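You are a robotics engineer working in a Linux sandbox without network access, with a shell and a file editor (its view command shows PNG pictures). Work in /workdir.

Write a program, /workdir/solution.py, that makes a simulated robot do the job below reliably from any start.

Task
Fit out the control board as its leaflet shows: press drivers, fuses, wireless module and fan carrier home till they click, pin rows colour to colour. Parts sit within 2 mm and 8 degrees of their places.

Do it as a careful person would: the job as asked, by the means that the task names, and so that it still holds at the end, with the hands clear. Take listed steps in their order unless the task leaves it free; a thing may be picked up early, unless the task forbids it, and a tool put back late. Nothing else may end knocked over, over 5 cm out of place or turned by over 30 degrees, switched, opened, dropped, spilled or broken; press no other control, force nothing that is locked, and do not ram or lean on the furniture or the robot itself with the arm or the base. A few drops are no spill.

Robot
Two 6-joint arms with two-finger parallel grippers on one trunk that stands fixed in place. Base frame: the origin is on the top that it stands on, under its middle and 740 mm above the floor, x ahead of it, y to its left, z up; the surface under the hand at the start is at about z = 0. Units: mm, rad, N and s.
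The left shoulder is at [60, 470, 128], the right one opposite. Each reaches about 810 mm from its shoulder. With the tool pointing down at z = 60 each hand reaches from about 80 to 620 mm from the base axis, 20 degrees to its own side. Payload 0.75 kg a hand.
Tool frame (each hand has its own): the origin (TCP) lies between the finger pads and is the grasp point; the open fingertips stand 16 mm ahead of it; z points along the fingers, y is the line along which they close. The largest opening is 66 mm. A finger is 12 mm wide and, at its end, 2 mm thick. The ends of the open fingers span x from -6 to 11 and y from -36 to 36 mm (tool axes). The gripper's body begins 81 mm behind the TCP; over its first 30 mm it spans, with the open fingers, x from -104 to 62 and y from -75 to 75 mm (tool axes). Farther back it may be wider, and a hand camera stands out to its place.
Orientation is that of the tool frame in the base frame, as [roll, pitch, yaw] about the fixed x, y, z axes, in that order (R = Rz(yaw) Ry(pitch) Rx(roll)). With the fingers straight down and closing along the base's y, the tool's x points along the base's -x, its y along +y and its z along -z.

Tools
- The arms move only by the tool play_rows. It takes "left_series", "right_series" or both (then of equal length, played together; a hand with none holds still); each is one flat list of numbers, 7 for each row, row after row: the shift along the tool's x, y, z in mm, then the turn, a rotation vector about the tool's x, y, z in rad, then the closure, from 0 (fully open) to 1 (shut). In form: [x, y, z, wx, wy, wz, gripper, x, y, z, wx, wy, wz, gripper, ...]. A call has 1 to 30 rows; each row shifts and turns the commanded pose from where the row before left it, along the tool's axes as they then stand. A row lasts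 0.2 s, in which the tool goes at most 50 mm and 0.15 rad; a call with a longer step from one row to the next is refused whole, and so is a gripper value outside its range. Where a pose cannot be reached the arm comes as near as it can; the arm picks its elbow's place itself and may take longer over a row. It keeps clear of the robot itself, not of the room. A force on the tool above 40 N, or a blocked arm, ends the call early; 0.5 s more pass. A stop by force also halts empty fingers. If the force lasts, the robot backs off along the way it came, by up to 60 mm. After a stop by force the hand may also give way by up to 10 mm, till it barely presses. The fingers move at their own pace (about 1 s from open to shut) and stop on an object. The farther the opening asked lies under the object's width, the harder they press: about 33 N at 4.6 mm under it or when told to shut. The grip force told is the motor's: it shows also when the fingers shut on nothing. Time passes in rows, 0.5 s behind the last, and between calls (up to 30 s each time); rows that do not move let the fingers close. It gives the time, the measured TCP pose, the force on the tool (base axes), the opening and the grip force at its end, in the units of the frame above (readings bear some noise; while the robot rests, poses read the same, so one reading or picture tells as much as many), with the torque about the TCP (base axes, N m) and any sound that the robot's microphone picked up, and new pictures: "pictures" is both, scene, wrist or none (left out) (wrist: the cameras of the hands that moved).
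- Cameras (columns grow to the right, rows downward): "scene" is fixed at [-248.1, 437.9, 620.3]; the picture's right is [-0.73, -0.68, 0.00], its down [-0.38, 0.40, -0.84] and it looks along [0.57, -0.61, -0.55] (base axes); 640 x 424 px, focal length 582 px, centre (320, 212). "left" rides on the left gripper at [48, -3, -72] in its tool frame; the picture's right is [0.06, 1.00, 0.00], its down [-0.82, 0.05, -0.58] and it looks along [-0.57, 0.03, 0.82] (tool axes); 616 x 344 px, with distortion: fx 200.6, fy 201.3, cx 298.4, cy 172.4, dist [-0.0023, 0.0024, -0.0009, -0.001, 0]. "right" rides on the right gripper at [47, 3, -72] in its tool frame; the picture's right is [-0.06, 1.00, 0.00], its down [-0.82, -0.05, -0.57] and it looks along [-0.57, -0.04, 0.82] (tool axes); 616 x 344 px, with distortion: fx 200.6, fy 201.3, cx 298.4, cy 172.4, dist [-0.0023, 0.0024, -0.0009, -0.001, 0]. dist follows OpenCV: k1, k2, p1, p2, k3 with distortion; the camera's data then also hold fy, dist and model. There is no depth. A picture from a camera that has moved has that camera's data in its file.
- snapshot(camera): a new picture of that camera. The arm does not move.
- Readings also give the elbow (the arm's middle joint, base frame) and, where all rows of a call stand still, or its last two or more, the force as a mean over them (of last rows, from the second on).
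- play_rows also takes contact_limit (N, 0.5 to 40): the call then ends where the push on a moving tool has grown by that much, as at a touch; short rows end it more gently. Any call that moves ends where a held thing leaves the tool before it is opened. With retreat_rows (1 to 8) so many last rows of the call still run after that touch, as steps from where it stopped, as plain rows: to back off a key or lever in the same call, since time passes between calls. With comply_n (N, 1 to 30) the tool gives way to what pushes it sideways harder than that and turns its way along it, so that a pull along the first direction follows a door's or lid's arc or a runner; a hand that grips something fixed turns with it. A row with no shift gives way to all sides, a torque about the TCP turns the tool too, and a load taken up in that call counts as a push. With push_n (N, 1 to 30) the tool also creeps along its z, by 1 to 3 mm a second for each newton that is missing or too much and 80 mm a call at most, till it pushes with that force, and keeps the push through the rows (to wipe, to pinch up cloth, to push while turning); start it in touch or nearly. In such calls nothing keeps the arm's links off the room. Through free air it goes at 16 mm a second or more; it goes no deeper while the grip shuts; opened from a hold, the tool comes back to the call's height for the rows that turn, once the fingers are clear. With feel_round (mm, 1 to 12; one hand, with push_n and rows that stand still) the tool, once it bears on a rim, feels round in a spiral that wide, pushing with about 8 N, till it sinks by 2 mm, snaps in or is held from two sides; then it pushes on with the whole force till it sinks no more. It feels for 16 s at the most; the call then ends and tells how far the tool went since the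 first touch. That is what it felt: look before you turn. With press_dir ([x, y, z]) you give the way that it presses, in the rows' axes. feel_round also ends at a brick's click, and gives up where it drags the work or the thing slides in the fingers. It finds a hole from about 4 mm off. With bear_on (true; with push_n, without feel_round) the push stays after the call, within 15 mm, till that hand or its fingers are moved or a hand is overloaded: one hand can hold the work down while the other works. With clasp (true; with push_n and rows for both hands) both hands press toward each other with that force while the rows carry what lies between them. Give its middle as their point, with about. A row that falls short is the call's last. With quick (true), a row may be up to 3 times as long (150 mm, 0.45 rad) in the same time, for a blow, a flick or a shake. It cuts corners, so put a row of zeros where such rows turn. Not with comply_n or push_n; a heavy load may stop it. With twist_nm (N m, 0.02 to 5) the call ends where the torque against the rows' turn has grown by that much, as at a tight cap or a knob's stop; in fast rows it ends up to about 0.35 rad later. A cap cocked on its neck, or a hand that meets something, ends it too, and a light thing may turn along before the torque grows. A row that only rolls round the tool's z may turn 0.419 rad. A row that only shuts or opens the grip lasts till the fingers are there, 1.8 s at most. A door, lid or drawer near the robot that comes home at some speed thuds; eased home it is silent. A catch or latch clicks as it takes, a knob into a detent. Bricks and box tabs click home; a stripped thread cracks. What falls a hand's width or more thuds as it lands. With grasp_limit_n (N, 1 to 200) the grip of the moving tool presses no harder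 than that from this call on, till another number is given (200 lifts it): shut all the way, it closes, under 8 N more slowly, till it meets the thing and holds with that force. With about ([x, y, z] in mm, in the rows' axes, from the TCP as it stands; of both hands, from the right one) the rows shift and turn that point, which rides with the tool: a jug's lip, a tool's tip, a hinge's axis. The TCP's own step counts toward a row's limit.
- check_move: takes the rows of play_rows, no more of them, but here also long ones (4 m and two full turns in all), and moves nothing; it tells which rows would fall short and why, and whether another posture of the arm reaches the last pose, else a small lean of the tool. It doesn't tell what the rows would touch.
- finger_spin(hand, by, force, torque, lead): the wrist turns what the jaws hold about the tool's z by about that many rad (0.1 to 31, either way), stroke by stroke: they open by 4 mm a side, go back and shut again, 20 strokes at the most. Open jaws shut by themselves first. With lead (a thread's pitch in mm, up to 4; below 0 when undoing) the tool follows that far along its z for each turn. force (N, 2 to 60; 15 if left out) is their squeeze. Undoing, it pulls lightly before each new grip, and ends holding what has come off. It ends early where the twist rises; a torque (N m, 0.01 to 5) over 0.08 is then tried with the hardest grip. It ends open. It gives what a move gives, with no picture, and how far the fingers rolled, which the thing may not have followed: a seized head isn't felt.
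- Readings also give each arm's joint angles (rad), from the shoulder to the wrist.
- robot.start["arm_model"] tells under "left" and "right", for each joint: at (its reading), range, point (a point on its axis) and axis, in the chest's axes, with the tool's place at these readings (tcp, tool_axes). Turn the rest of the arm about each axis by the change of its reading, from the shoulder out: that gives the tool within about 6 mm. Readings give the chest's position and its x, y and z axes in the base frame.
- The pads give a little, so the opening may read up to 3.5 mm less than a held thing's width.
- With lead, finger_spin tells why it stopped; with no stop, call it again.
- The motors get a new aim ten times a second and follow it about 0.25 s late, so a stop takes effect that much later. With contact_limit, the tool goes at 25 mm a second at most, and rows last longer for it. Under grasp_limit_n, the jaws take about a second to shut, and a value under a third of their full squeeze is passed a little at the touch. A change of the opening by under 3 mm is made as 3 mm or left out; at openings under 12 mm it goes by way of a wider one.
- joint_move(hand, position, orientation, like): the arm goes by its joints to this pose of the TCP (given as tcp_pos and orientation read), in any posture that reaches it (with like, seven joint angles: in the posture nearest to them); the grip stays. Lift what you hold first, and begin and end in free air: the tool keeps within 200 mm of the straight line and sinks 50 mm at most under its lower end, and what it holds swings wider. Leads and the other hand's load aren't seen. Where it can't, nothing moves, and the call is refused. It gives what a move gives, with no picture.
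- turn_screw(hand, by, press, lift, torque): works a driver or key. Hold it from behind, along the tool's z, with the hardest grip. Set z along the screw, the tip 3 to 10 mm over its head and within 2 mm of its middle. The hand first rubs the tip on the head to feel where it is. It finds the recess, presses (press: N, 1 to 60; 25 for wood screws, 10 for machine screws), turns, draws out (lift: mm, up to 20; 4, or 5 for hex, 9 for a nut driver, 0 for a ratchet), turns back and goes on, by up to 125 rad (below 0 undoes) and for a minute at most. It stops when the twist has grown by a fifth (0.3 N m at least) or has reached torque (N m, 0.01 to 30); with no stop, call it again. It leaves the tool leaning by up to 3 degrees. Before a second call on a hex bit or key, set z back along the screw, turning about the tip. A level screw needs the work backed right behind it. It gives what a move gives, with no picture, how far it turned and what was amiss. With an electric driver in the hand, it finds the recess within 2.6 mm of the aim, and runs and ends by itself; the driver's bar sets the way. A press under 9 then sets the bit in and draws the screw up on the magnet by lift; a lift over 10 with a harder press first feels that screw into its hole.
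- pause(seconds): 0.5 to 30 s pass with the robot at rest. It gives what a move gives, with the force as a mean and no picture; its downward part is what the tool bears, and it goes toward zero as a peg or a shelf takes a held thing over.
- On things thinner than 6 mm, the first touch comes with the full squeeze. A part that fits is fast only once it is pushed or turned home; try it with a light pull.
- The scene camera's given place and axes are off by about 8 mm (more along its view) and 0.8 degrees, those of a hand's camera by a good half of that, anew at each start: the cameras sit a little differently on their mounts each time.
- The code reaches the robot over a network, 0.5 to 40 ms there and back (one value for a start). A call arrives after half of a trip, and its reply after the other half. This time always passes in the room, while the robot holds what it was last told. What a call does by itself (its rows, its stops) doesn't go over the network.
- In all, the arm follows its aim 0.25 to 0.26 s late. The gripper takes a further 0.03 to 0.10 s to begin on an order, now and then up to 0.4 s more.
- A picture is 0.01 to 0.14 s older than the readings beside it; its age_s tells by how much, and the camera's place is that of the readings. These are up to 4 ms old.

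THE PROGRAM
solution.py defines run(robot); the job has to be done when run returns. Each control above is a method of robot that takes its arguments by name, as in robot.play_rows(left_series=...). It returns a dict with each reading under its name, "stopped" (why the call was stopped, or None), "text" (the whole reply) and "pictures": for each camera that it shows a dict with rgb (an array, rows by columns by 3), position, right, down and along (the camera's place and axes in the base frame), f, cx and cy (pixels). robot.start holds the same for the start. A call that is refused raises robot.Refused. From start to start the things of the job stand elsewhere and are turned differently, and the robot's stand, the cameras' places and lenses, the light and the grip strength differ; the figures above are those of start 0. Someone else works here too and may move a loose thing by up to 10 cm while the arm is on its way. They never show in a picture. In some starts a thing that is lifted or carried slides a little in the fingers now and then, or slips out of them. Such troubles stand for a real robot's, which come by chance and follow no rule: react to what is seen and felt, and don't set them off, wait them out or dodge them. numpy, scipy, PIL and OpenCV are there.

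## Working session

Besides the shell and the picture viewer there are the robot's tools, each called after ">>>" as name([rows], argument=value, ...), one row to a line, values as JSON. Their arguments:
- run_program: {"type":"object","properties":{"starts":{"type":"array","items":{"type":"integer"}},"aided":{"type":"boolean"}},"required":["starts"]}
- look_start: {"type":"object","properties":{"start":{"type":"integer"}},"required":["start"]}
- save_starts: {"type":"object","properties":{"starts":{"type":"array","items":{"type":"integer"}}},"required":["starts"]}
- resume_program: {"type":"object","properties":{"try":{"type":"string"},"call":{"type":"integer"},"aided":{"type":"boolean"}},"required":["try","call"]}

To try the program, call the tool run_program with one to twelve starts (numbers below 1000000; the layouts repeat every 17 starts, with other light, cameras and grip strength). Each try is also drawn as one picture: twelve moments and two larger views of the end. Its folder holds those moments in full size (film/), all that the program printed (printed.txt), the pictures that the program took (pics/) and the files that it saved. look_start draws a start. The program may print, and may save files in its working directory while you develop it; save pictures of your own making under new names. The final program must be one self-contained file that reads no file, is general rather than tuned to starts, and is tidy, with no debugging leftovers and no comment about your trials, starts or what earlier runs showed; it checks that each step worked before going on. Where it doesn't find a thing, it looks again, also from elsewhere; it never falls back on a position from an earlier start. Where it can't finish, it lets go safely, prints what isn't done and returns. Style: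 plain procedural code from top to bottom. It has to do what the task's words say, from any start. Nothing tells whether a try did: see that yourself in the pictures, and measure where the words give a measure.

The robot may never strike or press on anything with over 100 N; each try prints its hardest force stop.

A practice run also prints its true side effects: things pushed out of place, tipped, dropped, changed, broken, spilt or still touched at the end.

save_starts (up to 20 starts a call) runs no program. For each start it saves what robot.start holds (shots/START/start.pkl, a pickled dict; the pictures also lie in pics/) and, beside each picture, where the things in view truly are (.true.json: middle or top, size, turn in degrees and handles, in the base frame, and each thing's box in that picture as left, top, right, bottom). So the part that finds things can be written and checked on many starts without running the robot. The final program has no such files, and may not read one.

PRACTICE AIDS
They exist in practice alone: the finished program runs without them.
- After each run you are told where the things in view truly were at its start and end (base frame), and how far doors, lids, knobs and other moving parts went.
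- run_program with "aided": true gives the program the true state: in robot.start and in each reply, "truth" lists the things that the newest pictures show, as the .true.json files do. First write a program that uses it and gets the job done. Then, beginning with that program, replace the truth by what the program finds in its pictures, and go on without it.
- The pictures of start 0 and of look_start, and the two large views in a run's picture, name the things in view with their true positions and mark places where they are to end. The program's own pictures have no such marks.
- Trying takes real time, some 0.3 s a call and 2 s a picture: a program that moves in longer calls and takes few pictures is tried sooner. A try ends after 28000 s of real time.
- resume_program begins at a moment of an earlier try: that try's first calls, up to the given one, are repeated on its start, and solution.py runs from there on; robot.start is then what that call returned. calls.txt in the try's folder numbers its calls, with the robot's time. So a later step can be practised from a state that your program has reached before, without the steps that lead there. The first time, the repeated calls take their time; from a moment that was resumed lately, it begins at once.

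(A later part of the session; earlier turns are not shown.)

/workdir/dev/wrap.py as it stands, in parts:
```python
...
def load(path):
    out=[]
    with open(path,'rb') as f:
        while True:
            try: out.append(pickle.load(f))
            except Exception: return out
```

```bash
cd /workdir; cat src/h_work.py; cat dev/devrun.py dev/cases.py dev/ed.py
```

```text
# ---------------------------------------------------------------- picking up

HALF_TURN = pose(turn('z', 180))
SYMMETRIC = ('red', 'yellow', 'carrier')


def others(name):
    return [other for other in things if other != name]


def places_for(name):
    """The poses on the board in which this part is right."""
    place = shift(*JOBS[name][1:])
    return [place, place @ HALF_TURN] if JOBS[name][0] in SYMMETRIC else [place]


def seating_cost(name, grip):
    """How awkward it is for the right hand to put the part in its place with this grip."""
    reach = max(joint_room('right', things['board']['pose'] @ place @ grip['tool']) for place in places_for(name))
    return 20 * max(0.3 - reach, 0) if reach > 0.03 else np.inf


def relocate(name, views):
    """Find the loose thing again in these close pictures."""
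    thing, point = things[name], middle_of(name)
    if thing['kind'] == 'carrier':
        T, (_, quality) = follow_carrier(views, thing['pose'], others(name))
    else:
        clues, ground = clues_around(views, point, 36, others(name)), ground_map()
        guesses = first_guesses(clues, thing['kind'], point, ground, 8)[0]
        T, (_, quality) = locate(views, clues, thing['kind'], guesses, ground, thing['pose'])
    print('   relocate', name, np.round(between(thing['pose'], T) * [1, 1, 1, 57, 57, 57], 1), round(quality, 2))  # DEBUG
    if quality < 0.1:
        raise Setback('it is not where it was')
    thing.update(pose=T, quality=quality)


def best_grip(hand, name, uses, T=None, near=None):
    """The least awkward grip for one of these uses, or None; near is a tool pose to stay close to."""
    T, maps, best = things[name]['pose'] if T is None else T, obstacles([name]), dict(total=np.inf)
    T = shift(0, 0, np.clip(-hover(models[JOBS[name][0]], T[None], ground_map())[0], 0, 3)) @ T
    for grip in sorted(grips_on(JOBS[name][0], T), key=lambda each: each['cost']):
        for spare in (5, 2.5):
            if grip['use'] in uses and grip['cost'] < best['total']:
                total = grip_cost(hand, grip, T, maps, spare)
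                total += 0 if near is None else apart(near, T @ grip['tool'])[1] / 25
                if uses == ['pass']:
                    total += 1.5 * (grip['tool'][2, 0] < -0.5)
                if uses == ['seat']:
                    total += seating_cost(name, grip)
                best = min(best, dict(grip, spare=spare, total=total), key=lambda each: each['total'])
    return best if best['total'] < np.inf else None


def close_on(hand, name, grip, T):
    """Shut the fingers on a thing at T, which squares it up between them."""
    set_gap(hand, 0)
    print('   gap', hand, arms[hand]['gap'], grip['width'], arms[hand]['squeeze'], arms[hand]['force'])  # DEBUG
    if not max(grip['width'] - 4.5, 2) < arms[hand]['gap'] < grip['width'] + 1.5:
        set_gap(hand, max(grip['width'], arms[hand]['gap']) + 6)
        glide(hand, backed(tool_at(hand), 45))
        raise Setback('the grip missed')
    held = inv(tool_at(hand)) @ T
    closing, middle = held[:3, grip['axis']], apply(held, grip['middle'])
    square = pose(rot(np.cross(closing * np.sign(closing[1]), [0, 1, 0])))
    arms[hand]['holds'] = dict(grip, name=name, kind=JOBS[name][0],
                               pose=shift(middle[0], 0, middle[2]) @ square @ shift(*-middle) @ held)


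def load_pose(hand):
    return tool_at(hand) @ arms[hand]['holds']['pose']


def see_load(hand, views, doubt=1.0):
    """Measure how the thing sits in the hand, and which way round it is."""
    load = arms[hand]['holds']
    model, T, frame = models[load['kind']], load_pose(hand), tool_at(hand)[:3, :3]
    clues = clues_around(views, apply(T, model['middle']), model['radius'] + 12 * doubt, list(things))
    T = climb(clues, model, T, np.array([1.5, 0.5, 1.5, 2, 5, 2]) * [doubt, 1, doubt, 1, doubt, 1], [1.5] * int(2 * doubt) + [0] * 3, frame)
    T = refine(views, model, T, leeway=(1.5, 1.5, 1.5, 4, 4, 4))
    new = inv(tool_at(hand)) @ T  # DEBUG
    D = new @ inv(load['pose'])  # DEBUG
    print('   load', hand, np.round(apply(new, model['middle']) - apply(load['pose'], model['middle']), 1), np.round(np.degrees(rotvec(D[:3, :3])), 1), np.round(merit(clues, model, T), 2), 'flipped', np.round(merit(clues, model, T @ HALF_TURN), 2), 'gap', arms[hand]['gap'])  # DEBUG
    load['pose'] = inv(tool_at(hand)) @ T


def pick(hand, name, uses):
    park(OTHER[hand])
    views, grip = [], None
    for distance in (65, 28, 0):
        grip = best_grip(hand, name, uses, near=tool_at(hand) if grip else None)
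        if not grip:
            raise Setback('no way to grip it')
        T = things[name]['pose'] @ grip['tool']
        print('   grip', hand, grip['use'], grip['axis'], round(grip['total'], 1), grip['spare'], T[:3, 2].round(2), T[:3, 3].round())  # DEBUG
        open_to(hand, grip['width'] + 2 * grip['spare'])
        if distance:
            views.append(view_from(travel(hand, backed(T, distance), pictures='wrist'), hand))
            relocate(name, views)
    if np.linalg.norm(between(T, tool_at(hand))[[0, 1, 3, 4, 5]] * [1, 1, 30, 30, 30]) > 4:
        travel(hand, backed(T, 25))
    settle(hand, T)
    print('   at', between(T, tool_at(hand)).round(2), arms[hand]['force'])  # DEBUG
    close_on(hand, name, grip, things[name]['pose'])
    del things[name]
    glide(hand, shift(0, 0, 45) @ tool_at(hand))


def release(hand):
    """Open the fingers and draw them back; returns a picture from there."""
    load, arms[hand]['holds'] = arms[hand]['holds'], None
    set_gap(hand, load['width'] + 8)
    return view_from(glide(hand, backed(tool_at(hand), 35), pictures='wrist'), hand)


# ---------------------------------------------------------------- setting down within reach

def free_spots(radius, hands, near):
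    """Places on the bare table that these hands reach, the roomiest and nearest first."""
    room = cv2.distanceTransform((obstacles()[0] < 1).astype(np.uint8), cv2.DIST_L2, 3) * CELL
    spots = np.array(list(itertools.product(np.arange(130, 500, 15), np.arange(-540, 400, 15), [0.0])))
    cost = np.maximum(radius - on_map(room, spots), 0) + np.linalg.norm(spots[:, :2] - near, axis=1) / 15
    for hand in hands:
        cost += np.maximum(np.abs(np.hypot(spots[:, 0] - 60, spots[:, 1] - 470 * SIDE[hand]) - 400) - 150, 0)
    return spots[np.argsort(cost)]


def plan_setting_down(hand):
    """A resting pose for the load from which it is easily taken further, and the tool's pose for that."""
    load, maps, plans = arms[hand]['holds'], obstacles(), []
    model, fingers = models[load['kind']], finger_points(load['width'] + 8)
    rest = min(model['rests'], key=lambda R: (load['pose'][:3, :3] @ R[2])[2])
    large = load['kind'] == 'carrier'
    spots = free_spots(110, {hand, 'right'}, (320, -400)) if large else free_spots(45, SIDE, (230, 0))
    for spot in spots[:120:10]:
        for T in spread_out(model, [rest], spot[:1], spot[1:2], np.arange(0, 360, 30)):
            tool = T @ inv(load['pose'])
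            tool[2, 3] += max(0.5 - apply(tool, fingers)[:, 2].min(), 0)
            if (min(joint_room(hand, tool), joint_room(hand, shift(0, 0, 40) @ tool)) > 0.1
                    and room_for(hand, [tool], maps)[0] > -1 and headroom(tool[None], BODY, maps[2])[0] > 5):
                grip = best_grip('right', load['name'], ['seat'], T) or best_grip('left', load['name'], ['pass'], T)
                plans.append(((grip['total'] if grip else 50) + apart(tool, tool_at(hand))[1] / 200, T, tool))
        if plans and min(plan[0] for plan in plans) < 6:
            break
    if not plans:
        raise Setback('no place to set it down')
    return min(plans, key=lambda each: each[0])[1:]


def set_down(hand):
    load = arms[hand]['holds']
    T, tool = plan_setting_down(hand)
    print('   set down', hand, T[:3, 3].round(), tool[:3, 2].round(2))  # DEBUG
    park(OTHER[hand])
    travel(hand, shift(0, 0, 35) @ tool)
    settle(hand, tool, 1.5)
    things[load['name']] = dict(kind=load['kind'], pose=T)
    relocate(load['name'], [release(hand)])


def easiest_pick(name):
    """Cost and hand of the least awkward grip of any use."""
    return min(((best_grip(hand, name, ANY_USE) or dict(total=np.inf))['total'], hand) for hand in SIDE)


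def shift_aside(name):
    cost, hand = easiest_pick(name)
    if cost == np.inf:
        raise Setback('no way to grip the %s' % name)
    pick(hand, name, ANY_USE)
    set_down(hand)


def neighbours(kind, T, distance):
    """The loose things that come this near, seen from above, to a part at T; the nearest first."""
    own, gaps = apply(T, models[kind]['points'][::8])[:, None, :2], {}
    for name in loose():
        if things[name]['pose'] is not T:
            gaps[name] = np.linalg.norm(own - apply(things[name]['pose'], model_of(name)['points'][::8])[:, :2], axis=2).min()
    return sorted((name for name in gaps if gaps[name] < distance), key=gaps.get)


# ---------------------------------------------------------------- from hand to hand

def plan_meeting(pairs):
    """The best of these pairs of tool poses on a part (cost, left, right), and the part's pose for it."""
    maps, plans, spot = obstacles(), [], free_spots(40, SIDE, (230, 0))[0]
    for (number, (extra, left, right)), height in itertools.product(enumerate(pairs), (60, 130, 200)):
        for cost, T in meetings(left, right, spot + height * UP):
            room = headroom(np.array([T @ left, T @ right]), BODY, maps[2]).min()
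            if room > 10 and extra < np.inf:
                plans.append((extra + cost + max(25 - room, 0) / 15 + height / 60, number, T))
    if not plans:
        raise Setback('the hands cannot meet')
    return min(plans, key=lambda each: each[0])[1:]


def hand_over():
    load = arms['left']['holds']
    grips = [grip for grip in grips_on(load['kind']) if grip['axis'] != load['axis']]
    number, T = plan_meeting([(seating_cost(load['name'], grip), inv(load['pose']), grip['tool']) for grip in grips])
    grip = grips[number]
    views = [view_from(travel('left', T @ inv(load['pose']), pictures='wrist'), 'left')]
    print('   meet', T[:3, 3], tool_at('left')[:3, 2], (T @ grip['tool'])[:3, 2], arms['left']['q'], joints_for('right', T @ grip['tool']))  # DEBUG
    see_load('left', views)
    open_to('right', grip['width'] + 10)
    for move, distance in ((travel, 50), (glide, 18)):
        views.append(view_from(move('right', backed(load_pose('left') @ grip['tool'], distance), pictures='wrist'), 'right'))
        see_load('left', views)
    T = load_pose('left')
    settle('right', T @ grip['tool'])
    print('   at', between(T @ grip['tool'], tool_at('right')).round(2), arms['right']['force'])  # DEBUG
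    close_on('right', load['name'], grip, T)
    see_load('right', [release('left'), snap('right')])
    park('left')


def inspect():
    """Show the right hand's load to the left camera, from the side."""
    load = arms['right']['holds']
    right, middle = inv(load['pose']), models[load['kind']]['middle']
    sides = [backed(pose(axes(sign * right[:3, 1], -sign * right[:3, 0]), middle) @ inv(TIP), 35) for sign in (1, -1)]
    number, T = plan_meeting([(0, left, right) for left in sides])
    own = view_from(travel('right', T @ right, pictures='wrist'), 'right')
    open_to('left', 50)
    see_load('right', [view_from(travel('left', load_pose('right') @ sides[number], pictures='wrist'), 'left'), own], 2.5)
    park('left')


def fetch(name):
    """Get the part into the right hand, held from its top."""
    for _ in range(4):
        direct, passed = best_grip('right', name, ['seat']), best_grip('left', name, ['pass'])
        least = easiest_pick(name)[0]
        near = [other for other in neighbours(JOBS[name][0], things[name]['pose'], 40) if easiest_pick(other)[0] < least - 8]
        if near:
            shift_aside(near[0])
        elif direct and direct['total'] < least + 8:
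            return pick('right', name, ['seat'])
        elif passed and passed['total'] < least + 8:
            pick('left', name, ['pass'])
            return hand_over()
        else:
            shift_aside(name)
    raise Setback('it cannot be taken from its top')


# ---------------------------------------------------------------- pressing home

def see_board(view):
    """The board's pose as this picture of the right hand shows it."""
    mask, load = clear_of(view, [name for name in things if name in JOBS]), arms['right']['holds']
    if load:
        for corners in corners_of(models[load['kind']]['boxes'] + np.r_[[-1.5] * 3, [1.5] * 3, 0]):
            fill_hull(mask, view['K'], apply(inv(arms['right']['mount']) @ load['pose'], corners))
    T = refine([view], models['board'], things['board']['pose'], leeway=(3, 3, 3, 1, 1, 1), masks=[mask])
    print('   board', (between(things['board']['pose'], T) * [1, 1, 1, 57, 57, 57]).round(2))  # DEBUG
    return T


def line_up(name):
    """Bring the pins just over their holes; returns the part's place as the right hand sees it."""
    load, board, model = arms['right']['holds'], things['board']['pose'], models[JOBS[name][0]]
    place = max(places_for(name), key=lambda each: joint_room('right', board @ each @ inv(load['pose'])))

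    def over(height):
        return board @ place @ shift(0, 0, model['pins'] + height) @ inv(load['pose'])

    if joint_room('right', over(0)) < 0 or over(0)[2, 2] > -0.8 or apply(inv(load['pose']), TIP[:3, 3])[2] < -1.2:
        raise Setback('it sits badly in the fingers')
    for move, height in ((travel, 28), (glide, 9)):
        view = view_from(move('right', over(height), pictures='wrist'), 'right')
        if load['kind'] == 'carrier':
            see_load('right', [view], 2.0)
        board = see_board(view)
    settle('right', over(2.5), 0.6, model['radius'] + 15)
    glide('right', shift(0, 0, -1.5) @ tool_at('right'))
    return board @ place


def push(force, rows, **options):
    reply = stay('right', rows, push_n=force, press_dir=(-tool_at('right')[2, :3]).tolist(), **options)
    print('   push', force, [l[-20:] for l in reply['text'].split('\n') if 'went' in l], arms['right']['force'], arms['right']['gap'])  # DEBUG
    return reply


def plug_in(goal, clicks):
    """Feel for the holes, then push till it clicks; tells whether the pins went in."""
    pins = models[arms['right']['holds']['kind']]['pins']
    print('   over', (between(goal, load_pose('right')) * [1, 1, 1, 57, 57, 57]).round(2))  # DEBUG
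    caught = push(12, 5, feel_round=3)['stopped']
    for force in (20, 29):
        off = between(goal, load_pose('right'))
        print('   now', (off * [1, 1, 1, 57, 57, 57]).round(2))  # DEBUG
        if link['clicks'] == clicks and (off[2] < pins - 2.5 or force == 20 and (caught or np.hypot(*off[:2]) < 1.5)):
            push(force, 20)
    return link['clicks'] > clicks or between(goal, load_pose('right'))[2] < pins - 3


def press_top(goal, kind):
    """Press on the part with the shut fingertips."""
    model = models[kind]
    top = apply(goal, [0, 0, model['boxes'][:, 5].max()])
    T = pose(axes(-UP, tool_at('right')[:3, 1]), top + 5 * UP) @ inv(TIP)
    set_gap('right', 0)
    settle('right', T)
    glide('right', shift(0, 0, -2) @ tool_at('right'))
    push(27, 25)
    open_to('right', 30)
    return view_from(glide('right', backed(T, 35), pictures='wrist'), 'right')


def press_home(name):
    kind, clicks = JOBS[name][0], link['clicks']
    for attempt in range(3):
        if attempt and kind != 'carrier':
            inspect()
        goal = line_up(name)
        if plug_in(goal, clicks):
            break
        glide('right', shift(0, 0, 30) @ tool_at('right'))
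    else:
        raise Setback('it does not go in')
    view = release('right')
    if link['clicks'] == clicks:
        view = press_top(goal, kind)
    things[name] = dict(kind=kind, pose=things['board']['pose'] @ shift(*JOBS[name][1:]))
    goal = see_board(view) @ shift(*JOBS[name][1:])
    height = between(goal, refine([view], models[kind], goal, leeway=(0.1, 0.1, 4, 1, 1, 1)))[2]
    clues = clues_around([view], goal[:3, 3], models[kind]['radius'] + 15, others(name))
    print('   seated', link['clicks'] - clicks, round(height, 2), [np.round(merit(clues, model_of(name), U), 2) for U in (goal, goal @ HALF_TURN, goal @ shift(0, 0, 4))])  # DEBUG
    if merit(clues, models[kind], goal)[0] < 0 or link['clicks'] == clicks and height > 1.2:
        raise Setback('it is not home')
    things[name]['seated'] = True


# ---------------------------------------------------------------- the job

def let_go():
    """Set down what the hands hold and take them out of the way."""
    for hand in sorted(arms, key=lambda each: bool(arms[each]['holds'])):
        try:
            if arms[hand]['holds']:
                set_down(hand)
            park(hand)
        except Setback as setback:
            print('%s hand: %s' % (hand, setback))


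def fit(name):
    """Put one part in its place, of equal ones the handiest."""
    kind = JOBS[name][0]
    if not loose(kind):
        raise Setback('it is not to be seen')
    handiest = min(loose(kind), key=lambda each: easiest_pick(each)[0])
    swapped = {name: handiest, handiest: name}
    things.update({swapped[each]: things.pop(each) for each in swapped if each in things})
    for other in neighbours(kind, things['board']['pose'] @ places_for(name)[0], 25):
        if other != name:
            shift_aside(other)
    fetch(name)
    press_home(name)


def run(robot):
    begin(robot)
    build_models()
    survey()
    for name in JOBS:
        for attempt in range(7):
            try:
                link['hook'](name, attempt)  # DEBUG
                if attempt:
                    search(JOBS[name][0], 20 * (attempt - 1))
                fit(name)
                break
            except Setback as setback:
                print('%s: %s' % (name, setback))
                let_go()
        else:
            break
    let_go()
    left = [name for name in JOBS if not things.get(name, {}).get('seated')]
    print('not done: ' + ', '.join(left) if left else 'all parts are home')
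import sys; sys.path[:0]=['/workdir','/workdir/dev']
import sol
from sol import *
from wrap import Logged
import pickle,time
np.set_printoptions(precision=2,suppress=True,linewidth=170)
def save_state(tag):
    R=link['robot']; pickle.dump((arms,things,link['clutter'],R.n-1),open(f'state_{tag}.pkl','wb')); print('STATE',tag,'call',R.n-1)
def load_state(robot,path):
    R=Logged(robot); a,t,c,n=pickle.load(open(path,'rb')); link.update(robot=R,random=np.random.default_rng(0),clutter=c,clicks=0); arms.update(a); things.update(t); note_readings(robot.start); return R
def show(truth=None):
    for n in things:
        T=things[n]['pose']; print('  ',n,middle_of(n),'tilt %.0f'%np.degrees(np.arccos(T[2,2])),'q %.2f'%things[n].get('quality',0))
def hook(name,attempt):
    R=link['robot']; R.tag=name; print('==',name,attempt,'call',R.n-1,'cpu %.0f'%time.process_time(),flush=True)
    pickle.dump((arms,things,link['clutter'],R.n-1),open(f'state_{R.n-1}.pkl','wb'))
    if name=='driver X' and attempt==0: show()
def full(robot):
    link['hook']=hook; sol.run(Logged(robot))
    import resource; print('cpu %.0f mem %.0f'%(time.process_time(),resource.getrusage(0).ru_maxrss/1e3))
"""record the vision calls of a run (live or replayed) as cases"""
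import sys; sys.path[:0]=['/workdir','/workdir/dev']
import sol,pickle,copy,numpy as np
def install(R,path):
    f=open(path,'wb'); vf=sol.view_from
    def view_from(reply,hand):
        v=vf(reply,hand); v['n']=R.n-1; return v
    sol.view_from=view_from
    def strip(a):
        if isinstance(a,dict) and 'rgb' in a: return {'VIEW':a['n'],'hand':a['hand']}
        if isinstance(a,list): return [strip(b) for b in a]
        return a
    def wrap(name):
        g=getattr(sol,name)
        def h(*a,**k):
            case=copy.deepcopy(dict(fn=name,n=R.n-1,args=[strip(b) for b in a],kw=k,arms=sol.arms,things=sol.things))
            if name in('find_loose_things',): case['clutter']=sol.link['clutter'].astype(np.uint8)
            try: return g(*a,**k)
            finally:
                case['after']=copy.deepcopy((sol.arms,sol.things)); pickle.dump(case,f); f.flush()
        setattr(sol,name,h)
    for name in('relocate','see_load','see_board','find_loose_things','close_on'):
        if hasattr(sol,name): wrap(name)
import re
def sub(f,a,b):
    f='/workdir/src/'+f; s=open(f).read(); assert s.count(a)==1,(f,a,s.count(a)); open(f,'w').write(s.replace(a,b))
def fn(f,name,new):
    f='/workdir/src/'+f; s=open(f).read()
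    i=s.index('\ndef %s('%name)+1; j=re.search(r'\n\n\n(?=\S)|\n*\Z',s[i:]).start()+i
    new=new.strip('\n')
    open(f,'w').write(s[:i]+new+s[j:] if new else s[:i]+s[j:].lstrip('\n'))
```

```bash
cd /workdir; cat dev/common.py dev/wrap.py dev/t19.py dev/t20.py dev/t22.py dev/t24.py; ls runs | tail -20; df -h /workdir | tail -1
```

```text
import sys; sys.path[:0]=['/workdir','/workdir/dev']
import sol
from sol import *
import pickle,types,time,os,json
from wrap import load
np.set_printoptions(precision=2,suppress=True,linewidth=170)
RUNS=['007_start0','007_start3']+['008_start%d'%s for s in(4,5,6,8,9,13,14,16)]
def tile(ims,cols,name):
    h=max(i.shape[0] for i in ims); w=max(i.shape[1] for i in ims)
    ims=[cv2.copyMakeBorder(np.ascontiguousarray(i),0,h-i.shape[0],0,w-i.shape[1],cv2.BORDER_CONSTANT) for i in ims]
    while len(ims)%cols: ims.append(np.zeros_like(ims[0]))
    cv2.imwrite(name,np.vstack([np.hstack(ims[i:i+cols]) for i in range(0,len(ims),cols)]))
def open_run(run):
    L=load(f'/workdir/runs/{run}/log.pkl'); begin(types.SimpleNamespace(start=L[0]['r'])); V=[]
    for e in L[1:]:
        if 'left_tcp_pos' in e['r']: note_readings(e['r'])
        for h in e['r'].get('pictures') or {}:
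            if h in SIDE: v=view_from(e['r'],h); v['tag']=e['tag']; v['n']=e['n']; V.append(v)
    return L,V
def overlay(view,model,T,sc=3,pad=10,win=None,label=''):
    win=window(view,model,T,pad) if win is None else win
    if win[2]-win[0]<2 or win[3]-win[1]<2: return np.zeros((10,10,3),np.uint8)
    lab,z=render(view,model,T,win,sc)
    im=cv2.resize(np.ascontiguousarray(view['rgb'][win[1]:win[3],win[0]:win[2],::-1]),None,fx=sc,fy=sc,interpolation=cv2.INTER_CUBIC)
    e=np.zeros(lab.shape,bool); e[:,:-1]|=lab[:,1:]!=lab[:,:-1]; e[:-1]|=lab[1:]!=lab[:-1]
    im[e]=(im[e]*0.45+np.array([255,255,0])*0.55).astype(np.uint8); im=np.ascontiguousarray(im[::-1,::-1])
    cv2.putText(im,label,(2,12),0,0.4,(0,255,255),1); return im
def open_state(run,tag='survey'):
    L,V=open_run(run); a,t,c,n=pickle.load(open(f'/workdir/runs/{run}/state_{tag}.pkl','rb')); arms.update(a); things.update(t); link['clutter']=c
    return L,V
def jac(hand,q):
    T=forward(hand,q); R=T[:3,:3]; cols=[]
    for k in range(6):
        s=between(T,forward(hand,q+1e-5*np.eye(6)[k]))/1e-5; cols.append(np.r_[R@s[:3]/1000,R@s[3:]])
    return np.array(cols).T
def open_resumed(run,state):
    L=load(f'/workdir/runs/{run}/log.pkl'); a,t,c,n=pickle.load(open(state,'rb')); arms.update(a); things.clear(); things.update(t); link.update(clutter=c,random=np.random.default_rng(0)); V=[]
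    for e in L[1:]:
        if 'left_tcp_pos' in e['r']: note_readings(e['r'])
        for h in e['r'].get('pictures') or {}:
            if h in SIDE: v=view_from(e['r'],h); v['tag']=e['tag']; v['n']=e['n']; V.append(v)
    return L,V
import copy
R18=['018_start%d'%s for s in(0,3,6,7,14,16)]
def each_case(run,fns):
    L=load(f'/workdir/runs/{run}/log.pkl'); C=load(f'/workdir/runs/{run}/cases.pkl')
    if not models: build_models()
    for c in C:
        if c['fn'] not in fns: continue
        def back(a):
            if isinstance(a,dict) and 'VIEW' in a:
                k=a['VIEW']; j=k
                while 'left_tcp_pos' not in L[j]['r']: j-=1
                note_readings(L[j]['r']); v=view_from(L[k]['r'],a['hand']); v['n']=k; return v
            if isinstance(a,list): return [back(b) for b in a]
            return a
        arms.update(copy.deepcopy(c['arms'])); args=[back(a) for a in c['args']]
        arms.update(copy.deepcopy(c['arms'])); things.clear(); things.update(copy.deepcopy(c['things']))
        link.update(random=np.random.default_rng(0),clutter=c.get('clutter',np.zeros(MAP_SHAPE)).astype(np.float32))
        yield c,args,L
WORD=dict(blue='blue',gold='gold',red='red',yellow='yellow',module='wireless',carrier='carrier')
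def true_of(L,n,kind,p,near=0):
    for k in sorted(range(max(n-near,0),min(n+near+1,len(L))),key=lambda k:abs(k-n)):
        tr=[x for x in L[k]['r'].get('truth') or [] if WORD[kind] in x['name']]
        if tr: return min(tr,key=lambda x:np.linalg.norm(np.array(x['centre'])-p))
def tilt_of(T): return np.degrees(np.arccos(np.clip(T[2,2],-1,1)))
def yaw_of(T):
    R=T[:3,:3]@turn('z',-90); return np.degrees(np.arctan2(R[1,0],R[0,0]))
import pickle,time,zlib
class Logged:
    """robot wrapper that keeps every call and reply"""
    def __init__(s,robot):
        s._r=robot; s.start=robot.start; s.Refused=robot.Refused; s.tag=''; s.n=0
        s.f=open('log.pkl','wb'); s._put('start',{},robot.start)
    def _put(s,name,kw,r):
        pickle.dump(dict(n=s.n,name=name,kw=kw,r=dict(r),tag=s.tag),s.f); s.f.flush(); s.n+=1
    def __getattr__(s,name):
        f=getattr(s._r,name)
        def g(**kw):
            r=f(**kw); s._put(name,kw,r); return r
        return g
def load(path):
    out=[]
    with open(path,'rb') as f:
        while True:
            try: out.append(pickle.load(f))
            except Exception: return out
from common import *
# t19.py run a b : per call: hand, tcp, tool z, gap, nearest true thing to the fingertips
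run,a,b=sys.argv[1],int(sys.argv[2]),int(sys.argv[3])
L=load(f'/workdir/runs/{run}/log.pkl')
for e in L[a:b+1]:
    r=e['r']; hs=[h for h in SIDE if h+'_series' in e['kw']]
    if not hs: continue
    h=hs[0]; T=read_pose(r,h); tip=apply(T,[3,0,16]); tr=[x for x in r.get('truth') or [] if 'centre' in x]
    tr.sort(key=lambda x:np.linalg.norm(np.array(x['centre'])-tip))
    ex=[l[:90] for l in r['text'].split('\n') if not l.startswith(('left','right','chest','time','stops so'))]
    print(e['n'],h[0],len(e['kw'][h+'_series'])//7,'P' if e['kw'].get('pictures','none')!='none' else '-',e['kw'].get('push_n',''),tip.round().astype(int),T[:3,2].round(2),'g%.1f'%r[h+'_finger_gap'],'F%.0f'%r[h+'_force'][2],[(x['name'][-18:],[int(c) for c in x['centre']],int(x.get('yaw',0)),x.get('tilt')) for x in tr[:1]],*ex)
from common import *
# t20.py run n... : full reply of calls
L=load(f'/workdir/runs/{sys.argv[1]}/log.pkl')
for n in map(int,sys.argv[2:]):
    e=L[n]; print('---',n,{k:(np.round(np.reshape(v,(-1,7)),2) if 'series' in k and len(v)<60 else len(v)//7 if 'series' in k else v) for k,v in e['kw'].items()})
    h='left' if 'left_series' in e['kw'] else 'right'
    print('\n'.join(l for l in e['r']['text'].split('\n') if not l.startswith((OTHER[h]+'_','chest',OTHER[h]+' joints'))))
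from common import *
# re-run relocate on the cases
run=sys.argv[1]; out=[]
for c,(name,views),L in each_case(run,['relocate']):
    k=things[name]['kind']; old=c['after'][1].get(name,things[name])
    if k=='carrier': continue
    try: 
        so=sys.stdout; sys.stdout=None; relocate(name,views)
    except Setback: pass
    finally: sys.stdout=so
    th=things.get(name,old); T=th['pose']; m=apply(T,models[k]['middle']); t=true_of(L,c['n'],k,m)
    if not t: continue
    P,M,O=link['found']; sc=M[:,0]*O; b=sc.argmax()
    print(run[9:],c['n'],k[0],len(views),(m-t['centre']).round(1),'t%d/%.0f'%(t['tilt'],tilt_of(T)),'y%d/%.0f'%(t['yaw'],yaw_of(T)),'q%.2f/%.2f'%(old['quality'],M[b,1]),'LF'[b%2],'%.2f'%(M[::2,0].max()/M[1::2,0].max()),flush=True)
from common import *
# overlays of logged see_load results: t24.py run:n,n ...
ims=[]
def fingers_on(im,v,win,sc):
    C=inv(camera_of(v))
    for h in arms:
        for s in(1,-1):
            c=apply(C@tool_at(h,v['q'][h]),finger_corners(v['gap'][h],s)[:2]); uv=(pixels(v['K'],c)-win[:2]+0.5)*sc
            uv=np.array([im.shape[1],im.shape[0]])-uv
            for a,b in((0,1),(1,3),(3,2),(2,0)): cv2.line(im,tuple(uv[0,a].astype(int)),tuple(uv[0,b].astype(int)),(0,255,0) if h=='left' else (255,0,255),1)
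            for a in range(4): cv2.line(im,tuple(uv[0,a].astype(int)),tuple(uv[1,a].astype(int)),(0,255,0) if h=='left' else (255,0,255),1)
    return im
def pair(v,m,P,label,half=44):
    T=inv(camera_of(v))@P; p=pixels(v['K'],apply(T,m['middle'])).astype(int); win=np.clip(np.r_[p-half,p+half],0,[616,344,616,344])
    return [cv2.resize(np.ascontiguousarray(cut(v['rgb'],win)[::-1,::-1,::-1]),None,fx=2.5,fy=2.5,interpolation=cv2.INTER_CUBIC),fingers_on(overlay(v,m,T,3,win=win,label=label),v,win,3)]
if __name__=='__main__':
  for a in sys.argv[1:]:
    run,ns=a.split(':'); ns=list(map(int,ns.split(',')))
    for c,args,L in each_case(run,['see_load']):
        if c['n'] not in ns: continue
        hand,views=args[:2]; ld=c['after'][0][hand]['holds']
        for v in views: ims+=pair(v,models[ld['kind']],tool_at(hand)@ld['pose'],f"{run[9:]} {c['n']} {v['n']}{v['hand'][0]}")[1:]
  tile(ims,6,'v/a.png')
008_start5
008_start6
008_start8
008_start9
009_start0
009_start14
010_start0
011_start0
012_start0
013_start0
014_start0
015_start0
016_start0
017_start0
018_start0
018_start14
018_start16
018_start3
018_start6
018_start7
/dev/vda        252G  3.5G   78G   5% /
```

View /workdir/start0/pics/000_scene.png

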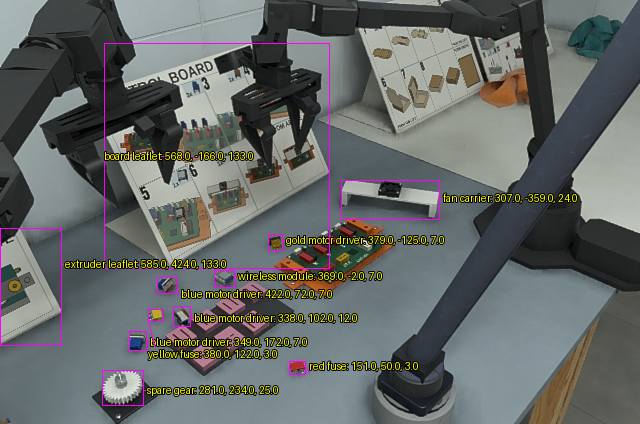

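```bash
cd /workdir; cat > dev/t25.py <<'P'
from common import *
import re,collections
cnt=collections.Counter(); ex={}
for run in sys.argv[1:]:
    L=load(f'/workdir/runs/{run}/log.pkl')
    for e in L[1:]:
        for l in e['r']['text'].split('\n'):
            if l.startswith(('left_','right_','chest','time')): continue
            k=re.sub(r'[-\d.]+','#',l)[:150]; cnt[k]+=1; ex.setdefault(k,(run,e['n']))
for k,n in cnt.most_common(): print(n,ex[k],k)
P
cd dev; python t25.py 018_start0 018_start3 018_start6 018_start7 018_start14 018_start16
```

```text
1538 ('018_start0', 1) right joints allow a turn about the tool's z of: [#, #]
1062 ('018_start0', 2) left joints allow a turn about the tool's z of: [#, #]
377 ('018_start3', 321) stops so far: #, the hardest at # N
54 ('018_start0', 47) the right tool went since the first touch: [#, #, #]
41 ('018_start0', 47) heard: snap
40 ('018_start0', 47) stopped in row # (right hand): it sank and bears again, or is held from two sides; the commanded pose is now the measured one
36 ('018_start0', 40) taken
4 ('018_start3', 321) stopped in row # (left hand): the force on the tool passed its limit at # N (the readings are from after the stop); the commanded pose is now the meas
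2 ('018_start3', 489) right hand out of reach, approached as far as the arm can: row # (row #: the arm is stretched; short by # mm and # rad)
2 ('018_start7', 153) stopped in row # (right hand): the held thing left the tool; the commanded pose is now the measured one
2 ('018_start16', 249) stopped in row # (right hand): the force on the tool passed its limit at # N (the readings are from after the stop); the commanded pose is now the mea
1 ('018_start0', 183) heard: thud
1 ('018_start3', 322) stopped in row # (left hand): the held thing left the tool; the commanded pose is now the measured one
1 ('018_start7', 150) right hand out of reach, approached as far as the arm can: row # (row #: the arm can't take that pose from this posture; short by # mm and # rad)
```

```bash
cd /workdir/dev; python t20.py 018_start0 44 45 46 47 48 49 50 51 | cut -c1-330; python t20.py 018_start3 321 489| cut -c1-400; python t20.py 018_start7 150 | cut -c1-400
```

```text
--- 44 {'right_series': array([[ 1.02, -0.12,  9.37,  0.  , -0.01, -0.  ,  1.  ],
       [ 0.98,  0.1 ,  9.33,  0.  , -0.01,  0.  ,  1.  ],
       [ 0.  ,  0.  ,  0.  ,  0.  ,  0.  ,  0.  ,  1.  ]]), 'pictures': 'wrist'}
time: 133.7
right_tcp_pos: [294.5, -126.6, 59.4]
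right_orientation: [3.135, 0.009, -0.059]
right_force: [1.3, 2.6, 4.7]
right_moment: [-0.32, 0.13, -0.03]
right_finger_gap: 9.2
right_gripper_force: 33.0
right_joint angles: [0.97, 0.318, 0.0, 1.721, 0.003, 1.114, -2.114]
right_elbow: [145.0, -346.0, 393.9]
right joints allow a turn about the tool's z of: [5.061, -0.873]
--- 45 {'right_series': array([[ 0.69, -1.89,  5.7 ,  0.  ,  0.  , -0.01,  1.  ],
       [ 0.  ,  0.  ,  0.  ,  0.  ,  0.  ,  0.  ,  1.  ]]), 'pictures': 'none'}
time: 135.1
right_tcp_pos: [295.6, -125.1, 53.6]
right_orientation: [3.14, 0.011, -0.049]
right_force: [0.1, 2.4, 4.2]
right_moment: [-0.3, 0.1, -0.03]
right_finger_gap: 9.2
right_gripper_force: 32.9
right_joint angles: [0.969, 0.33, 0.0, 1.724, 0.007, 1.096, -2.128]
right_elbow: [147.1, -344.0, 392.8]
right joints allow a turn about the tool's z of: [5.061, -0.873]
--- 46 {'right_series': array([[-1.26,  0.41,  1.87,  0.  , -0.01, -0.  ,  1.  ],
       [ 0.  ,  0.  ,  0.  ,  0.  ,  0.  ,  0.  ,  1.  ]]), 'pictures': 'none'}
time: 136.0
right_tcp_pos: [295.4, -125.1, 52.0]
right_orientation: [3.14, 0.009, -0.049]
right_force: [0.6, 2.3, 5.4]
right_moment: [-0.27, 0.12, 0.01]
right_finger_gap: 9.2
right_gripper_force: 33.0
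right_joint angles: [0.969, 0.33, 0.0, 1.728, 0.007, 1.087, -2.128]
right_elbow: [146.9, -342.9, 392.2]
right joints allow a turn about the tool's z of: [5.061, -0.873]
--- 47 {'right_series': array([[ 0., -0., -0., -0., -0., -0.,  1.],
       [ 0.,  0.,  0.,  0.,  0.,  0.,  1.],
       [ 0.,  0.,  0.,  0.,  0.,  0.,  1.],
       [ 0.,  0.,  0.,  0.,  0.,  0.,  1.],
       [ 0.,  0.,  0.,  0.,  0.,  0.,  1.]]), 'pictures': 'none', 'push_n': 12, 'press_dir': [0.007654570180202877, 0.0008818309830928591, 0.9999703145241229], 'feel_round': 3}
time: 146.3
right_tcp_pos: [295.3, -125.4, 44.6]
right_orientation: [-3.13, 0.003, -0.054]
right_force: [-1.0, -1.3, -0.8]
right_mean force: [0.56, -0.28, 11.87]
right_moment: [0.09, -0.16, 0.02]
right_finger_gap: 9.2
right_gripper_force: 33.2
right_joint angles: [0.967, 0.333, 0.0, 1.752, 0.01, 1.045, -2.126]
right_elbow: [148.0, -343.0, 392.2]
right joints allow a turn about the tool's z of: [5.061, -0.873]
the right tool went since the first touch: [-0.2, -0.2, -5.4]
heard: snap
stopped in row 5 (right hand): it sank and bears again, or is held from two sides; the commanded pose is now the measured one
--- 48 {'right_series': array([[ 0.  ,  0.  , -0.  , -0.  , -0.  , -0.  ,  0.71]]), 'pictures': 'none'}
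time: 147.2
right_tcp_pos: [295.7, -125.7, 44.7]
right_orientation: [-3.131, 0.002, -0.054]
right_force: [-1.9, -3.4, -1.5]
right_mean force: [-1.45, -3.17, -1.6]
right_moment: [0.27, -0.12, -0.01]
right_finger_gap: 19.2
right_gripper_force: 0.0
right_joint angles: [0.967, 0.333, 0.0, 1.752, 0.007, 1.047, -2.124]
right_elbow: [148.0, -343.0, 392.2]
right joints allow a turn about the tool's z of: [5.061, -0.873]
--- 49 {'right_series': array([[  1.12,  -1.17, -12.79,   0.01,   0.01,   0.  ,   0.71],
       [  0.98,  -0.9 , -12.86,   0.01,   0.01,   0.  ,   0.71],
       [  0.01,  -0.02,  -8.78,   0.  ,  -0.  ,   0.  ,   0.71],
       [ -0.09,   0.15,  -8.82,   0.  ,  -0.  ,   0.  ,   0.71],
       [  0.  ,   0.  ,   0.  ,   0.  ,   0.  ,   0.  ,   0.71]]), 'pictures': 'wrist'}
time: 148.7
right_tcp_pos: [294.5, -127.8, 75.1]
right_orientation: [-3.14, 0.007, -0.054]
right_force: [-1.1, -0.9, -7.3]
right_moment: [0.28, -0.12, -0.04]
right_finger_gap: 19.2
right_gripper_force: 0.0
right_joint angles: [0.967, 0.286, 0.0, 1.71, 0.007, 1.147, -2.124]
right_elbow: [141.1, -353.0, 398.9]
right joints allow a turn about the tool's z of: [5.061, -0.873]
--- 50 {'right_series': 24, 'pictures': 'none'}
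time: 154.7
right_tcp_pos: [198.5, -330.0, 202.5]
right_orientation: [3.135, 0.007, 3.086]
right_force: [4.8, 6.4, 3.5]
right_moment: [0.28, -0.16, 0.04]
right_finger_gap: 19.2
right_gripper_force: 0.1
right_joint angles: [0.791, -0.546, 0.0, 2.161, 0.0, 1.518, 0.846]
right_elbow: [-13.9, -543.9, 415.1]
right joints allow a turn about the tool's z of: [2.094, -3.84]
--- 51 {'left_series': 22, 'pictures': 'wrist'}
time: 159.7
left_tcp_pos: [417.3, 66.8, 73.1]
left_orientation: [-3.087, -0.078, 0.348]
left_force: [-10.0, 13.2, -1.3]
left_moment: [0.2, 0.22, 0.06]
left_finger_gap: 31.1
left_gripper_force: 0.1
left_joint angles: [0.88, 0.737, 0.0, 0.962, -0.093, 1.468, -1.902]
left_elbow: [217.1, 280.7, 310.1]
left joints allow a turn about the tool's z of: [1.047, -4.887]
--- 321 {'left_series': 19, 'pictures': 'wrist'}
time: 863.1
left_tcp_pos: [280.8, 416.5, 105.5]
left_orientation: [-3.124, -0.119, -1.496]
left_force: [-18.4, 8.3, 1.8]
left_moment: [-0.11, -0.13, 0.17]
left_finger_gap: 31.6
left_gripper_force: 17.2
left_joint angles: [0.14, -0.375, 0.0, 2.377, 0.127, 1.101, 1.73]
left_elbow: [6.0, 478.0, 428.9]
left joints allow a turn about the tool's z of: [4.712, -1.222]
stops so far: 1, the hardest at 49 N
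stopped in row 19 (left hand): the force on the tool passed its limit at 49 N (the readings are from after the stop); the commanded pose is now the measured one
--- 489 {'right_series': 27, 'pictures': 'wrist'}
time: 1304.0
right_tcp_pos: [366.2, 3.7, 87.5]
right_orientation: [-2.882, -0.349, 2.131]
right_force: [-8.2, -11.6, -0.8]
right_moment: [0.14, -0.21, -0.08]
right_finger_gap: 35.1
right_gripper_force: 0.0
right_joint angles: [0.857, 1.086, 0.0, 0.307, 0.424, 1.883, 1.925]
right_elbow: [251.9, -248.1, 215.0]
right hand out of reach, approached as far as the arm can: row 26 (row 26: the arm is stretched; short by 3.0 mm and 0.0 rad)
right joints allow a turn about the tool's z of: [1.047, -4.887]
stops so far: 1, the hardest at 49 N
--- 150 {'right_series': array([[ 0.  ,  0.  , -0.  ,  0.  ,  0.  ,  0.  ,  0.71]]), 'pictures': 'none'}
time: 361.5
right_tcp_pos: [344.1, -145.3, 42.6]
right_orientation: [-2.936, -0.016, 0.039]
right_force: [-1.0, -3.0, -0.5]
right_mean force: [-1.18, -1.77, -0.83]
right_moment: [0.27, -0.17, -0.04]
right_finger_gap: 19.2
right_gripper_force: 0.1
right_joint angles: [0.787, 0.3, 0.0, 1.827, 0.183, 0.867, -2.505]
right_elbow: [163.1, -367.0, 396.9]
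right hand out of reach, approached as far as the arm can: row 1 (row 1: the arm can't take that pose from this posture; short by 0.0 mm and 0.07 rad)
right joints allow a turn about the tool's z of: [5.585, -0.524]
```

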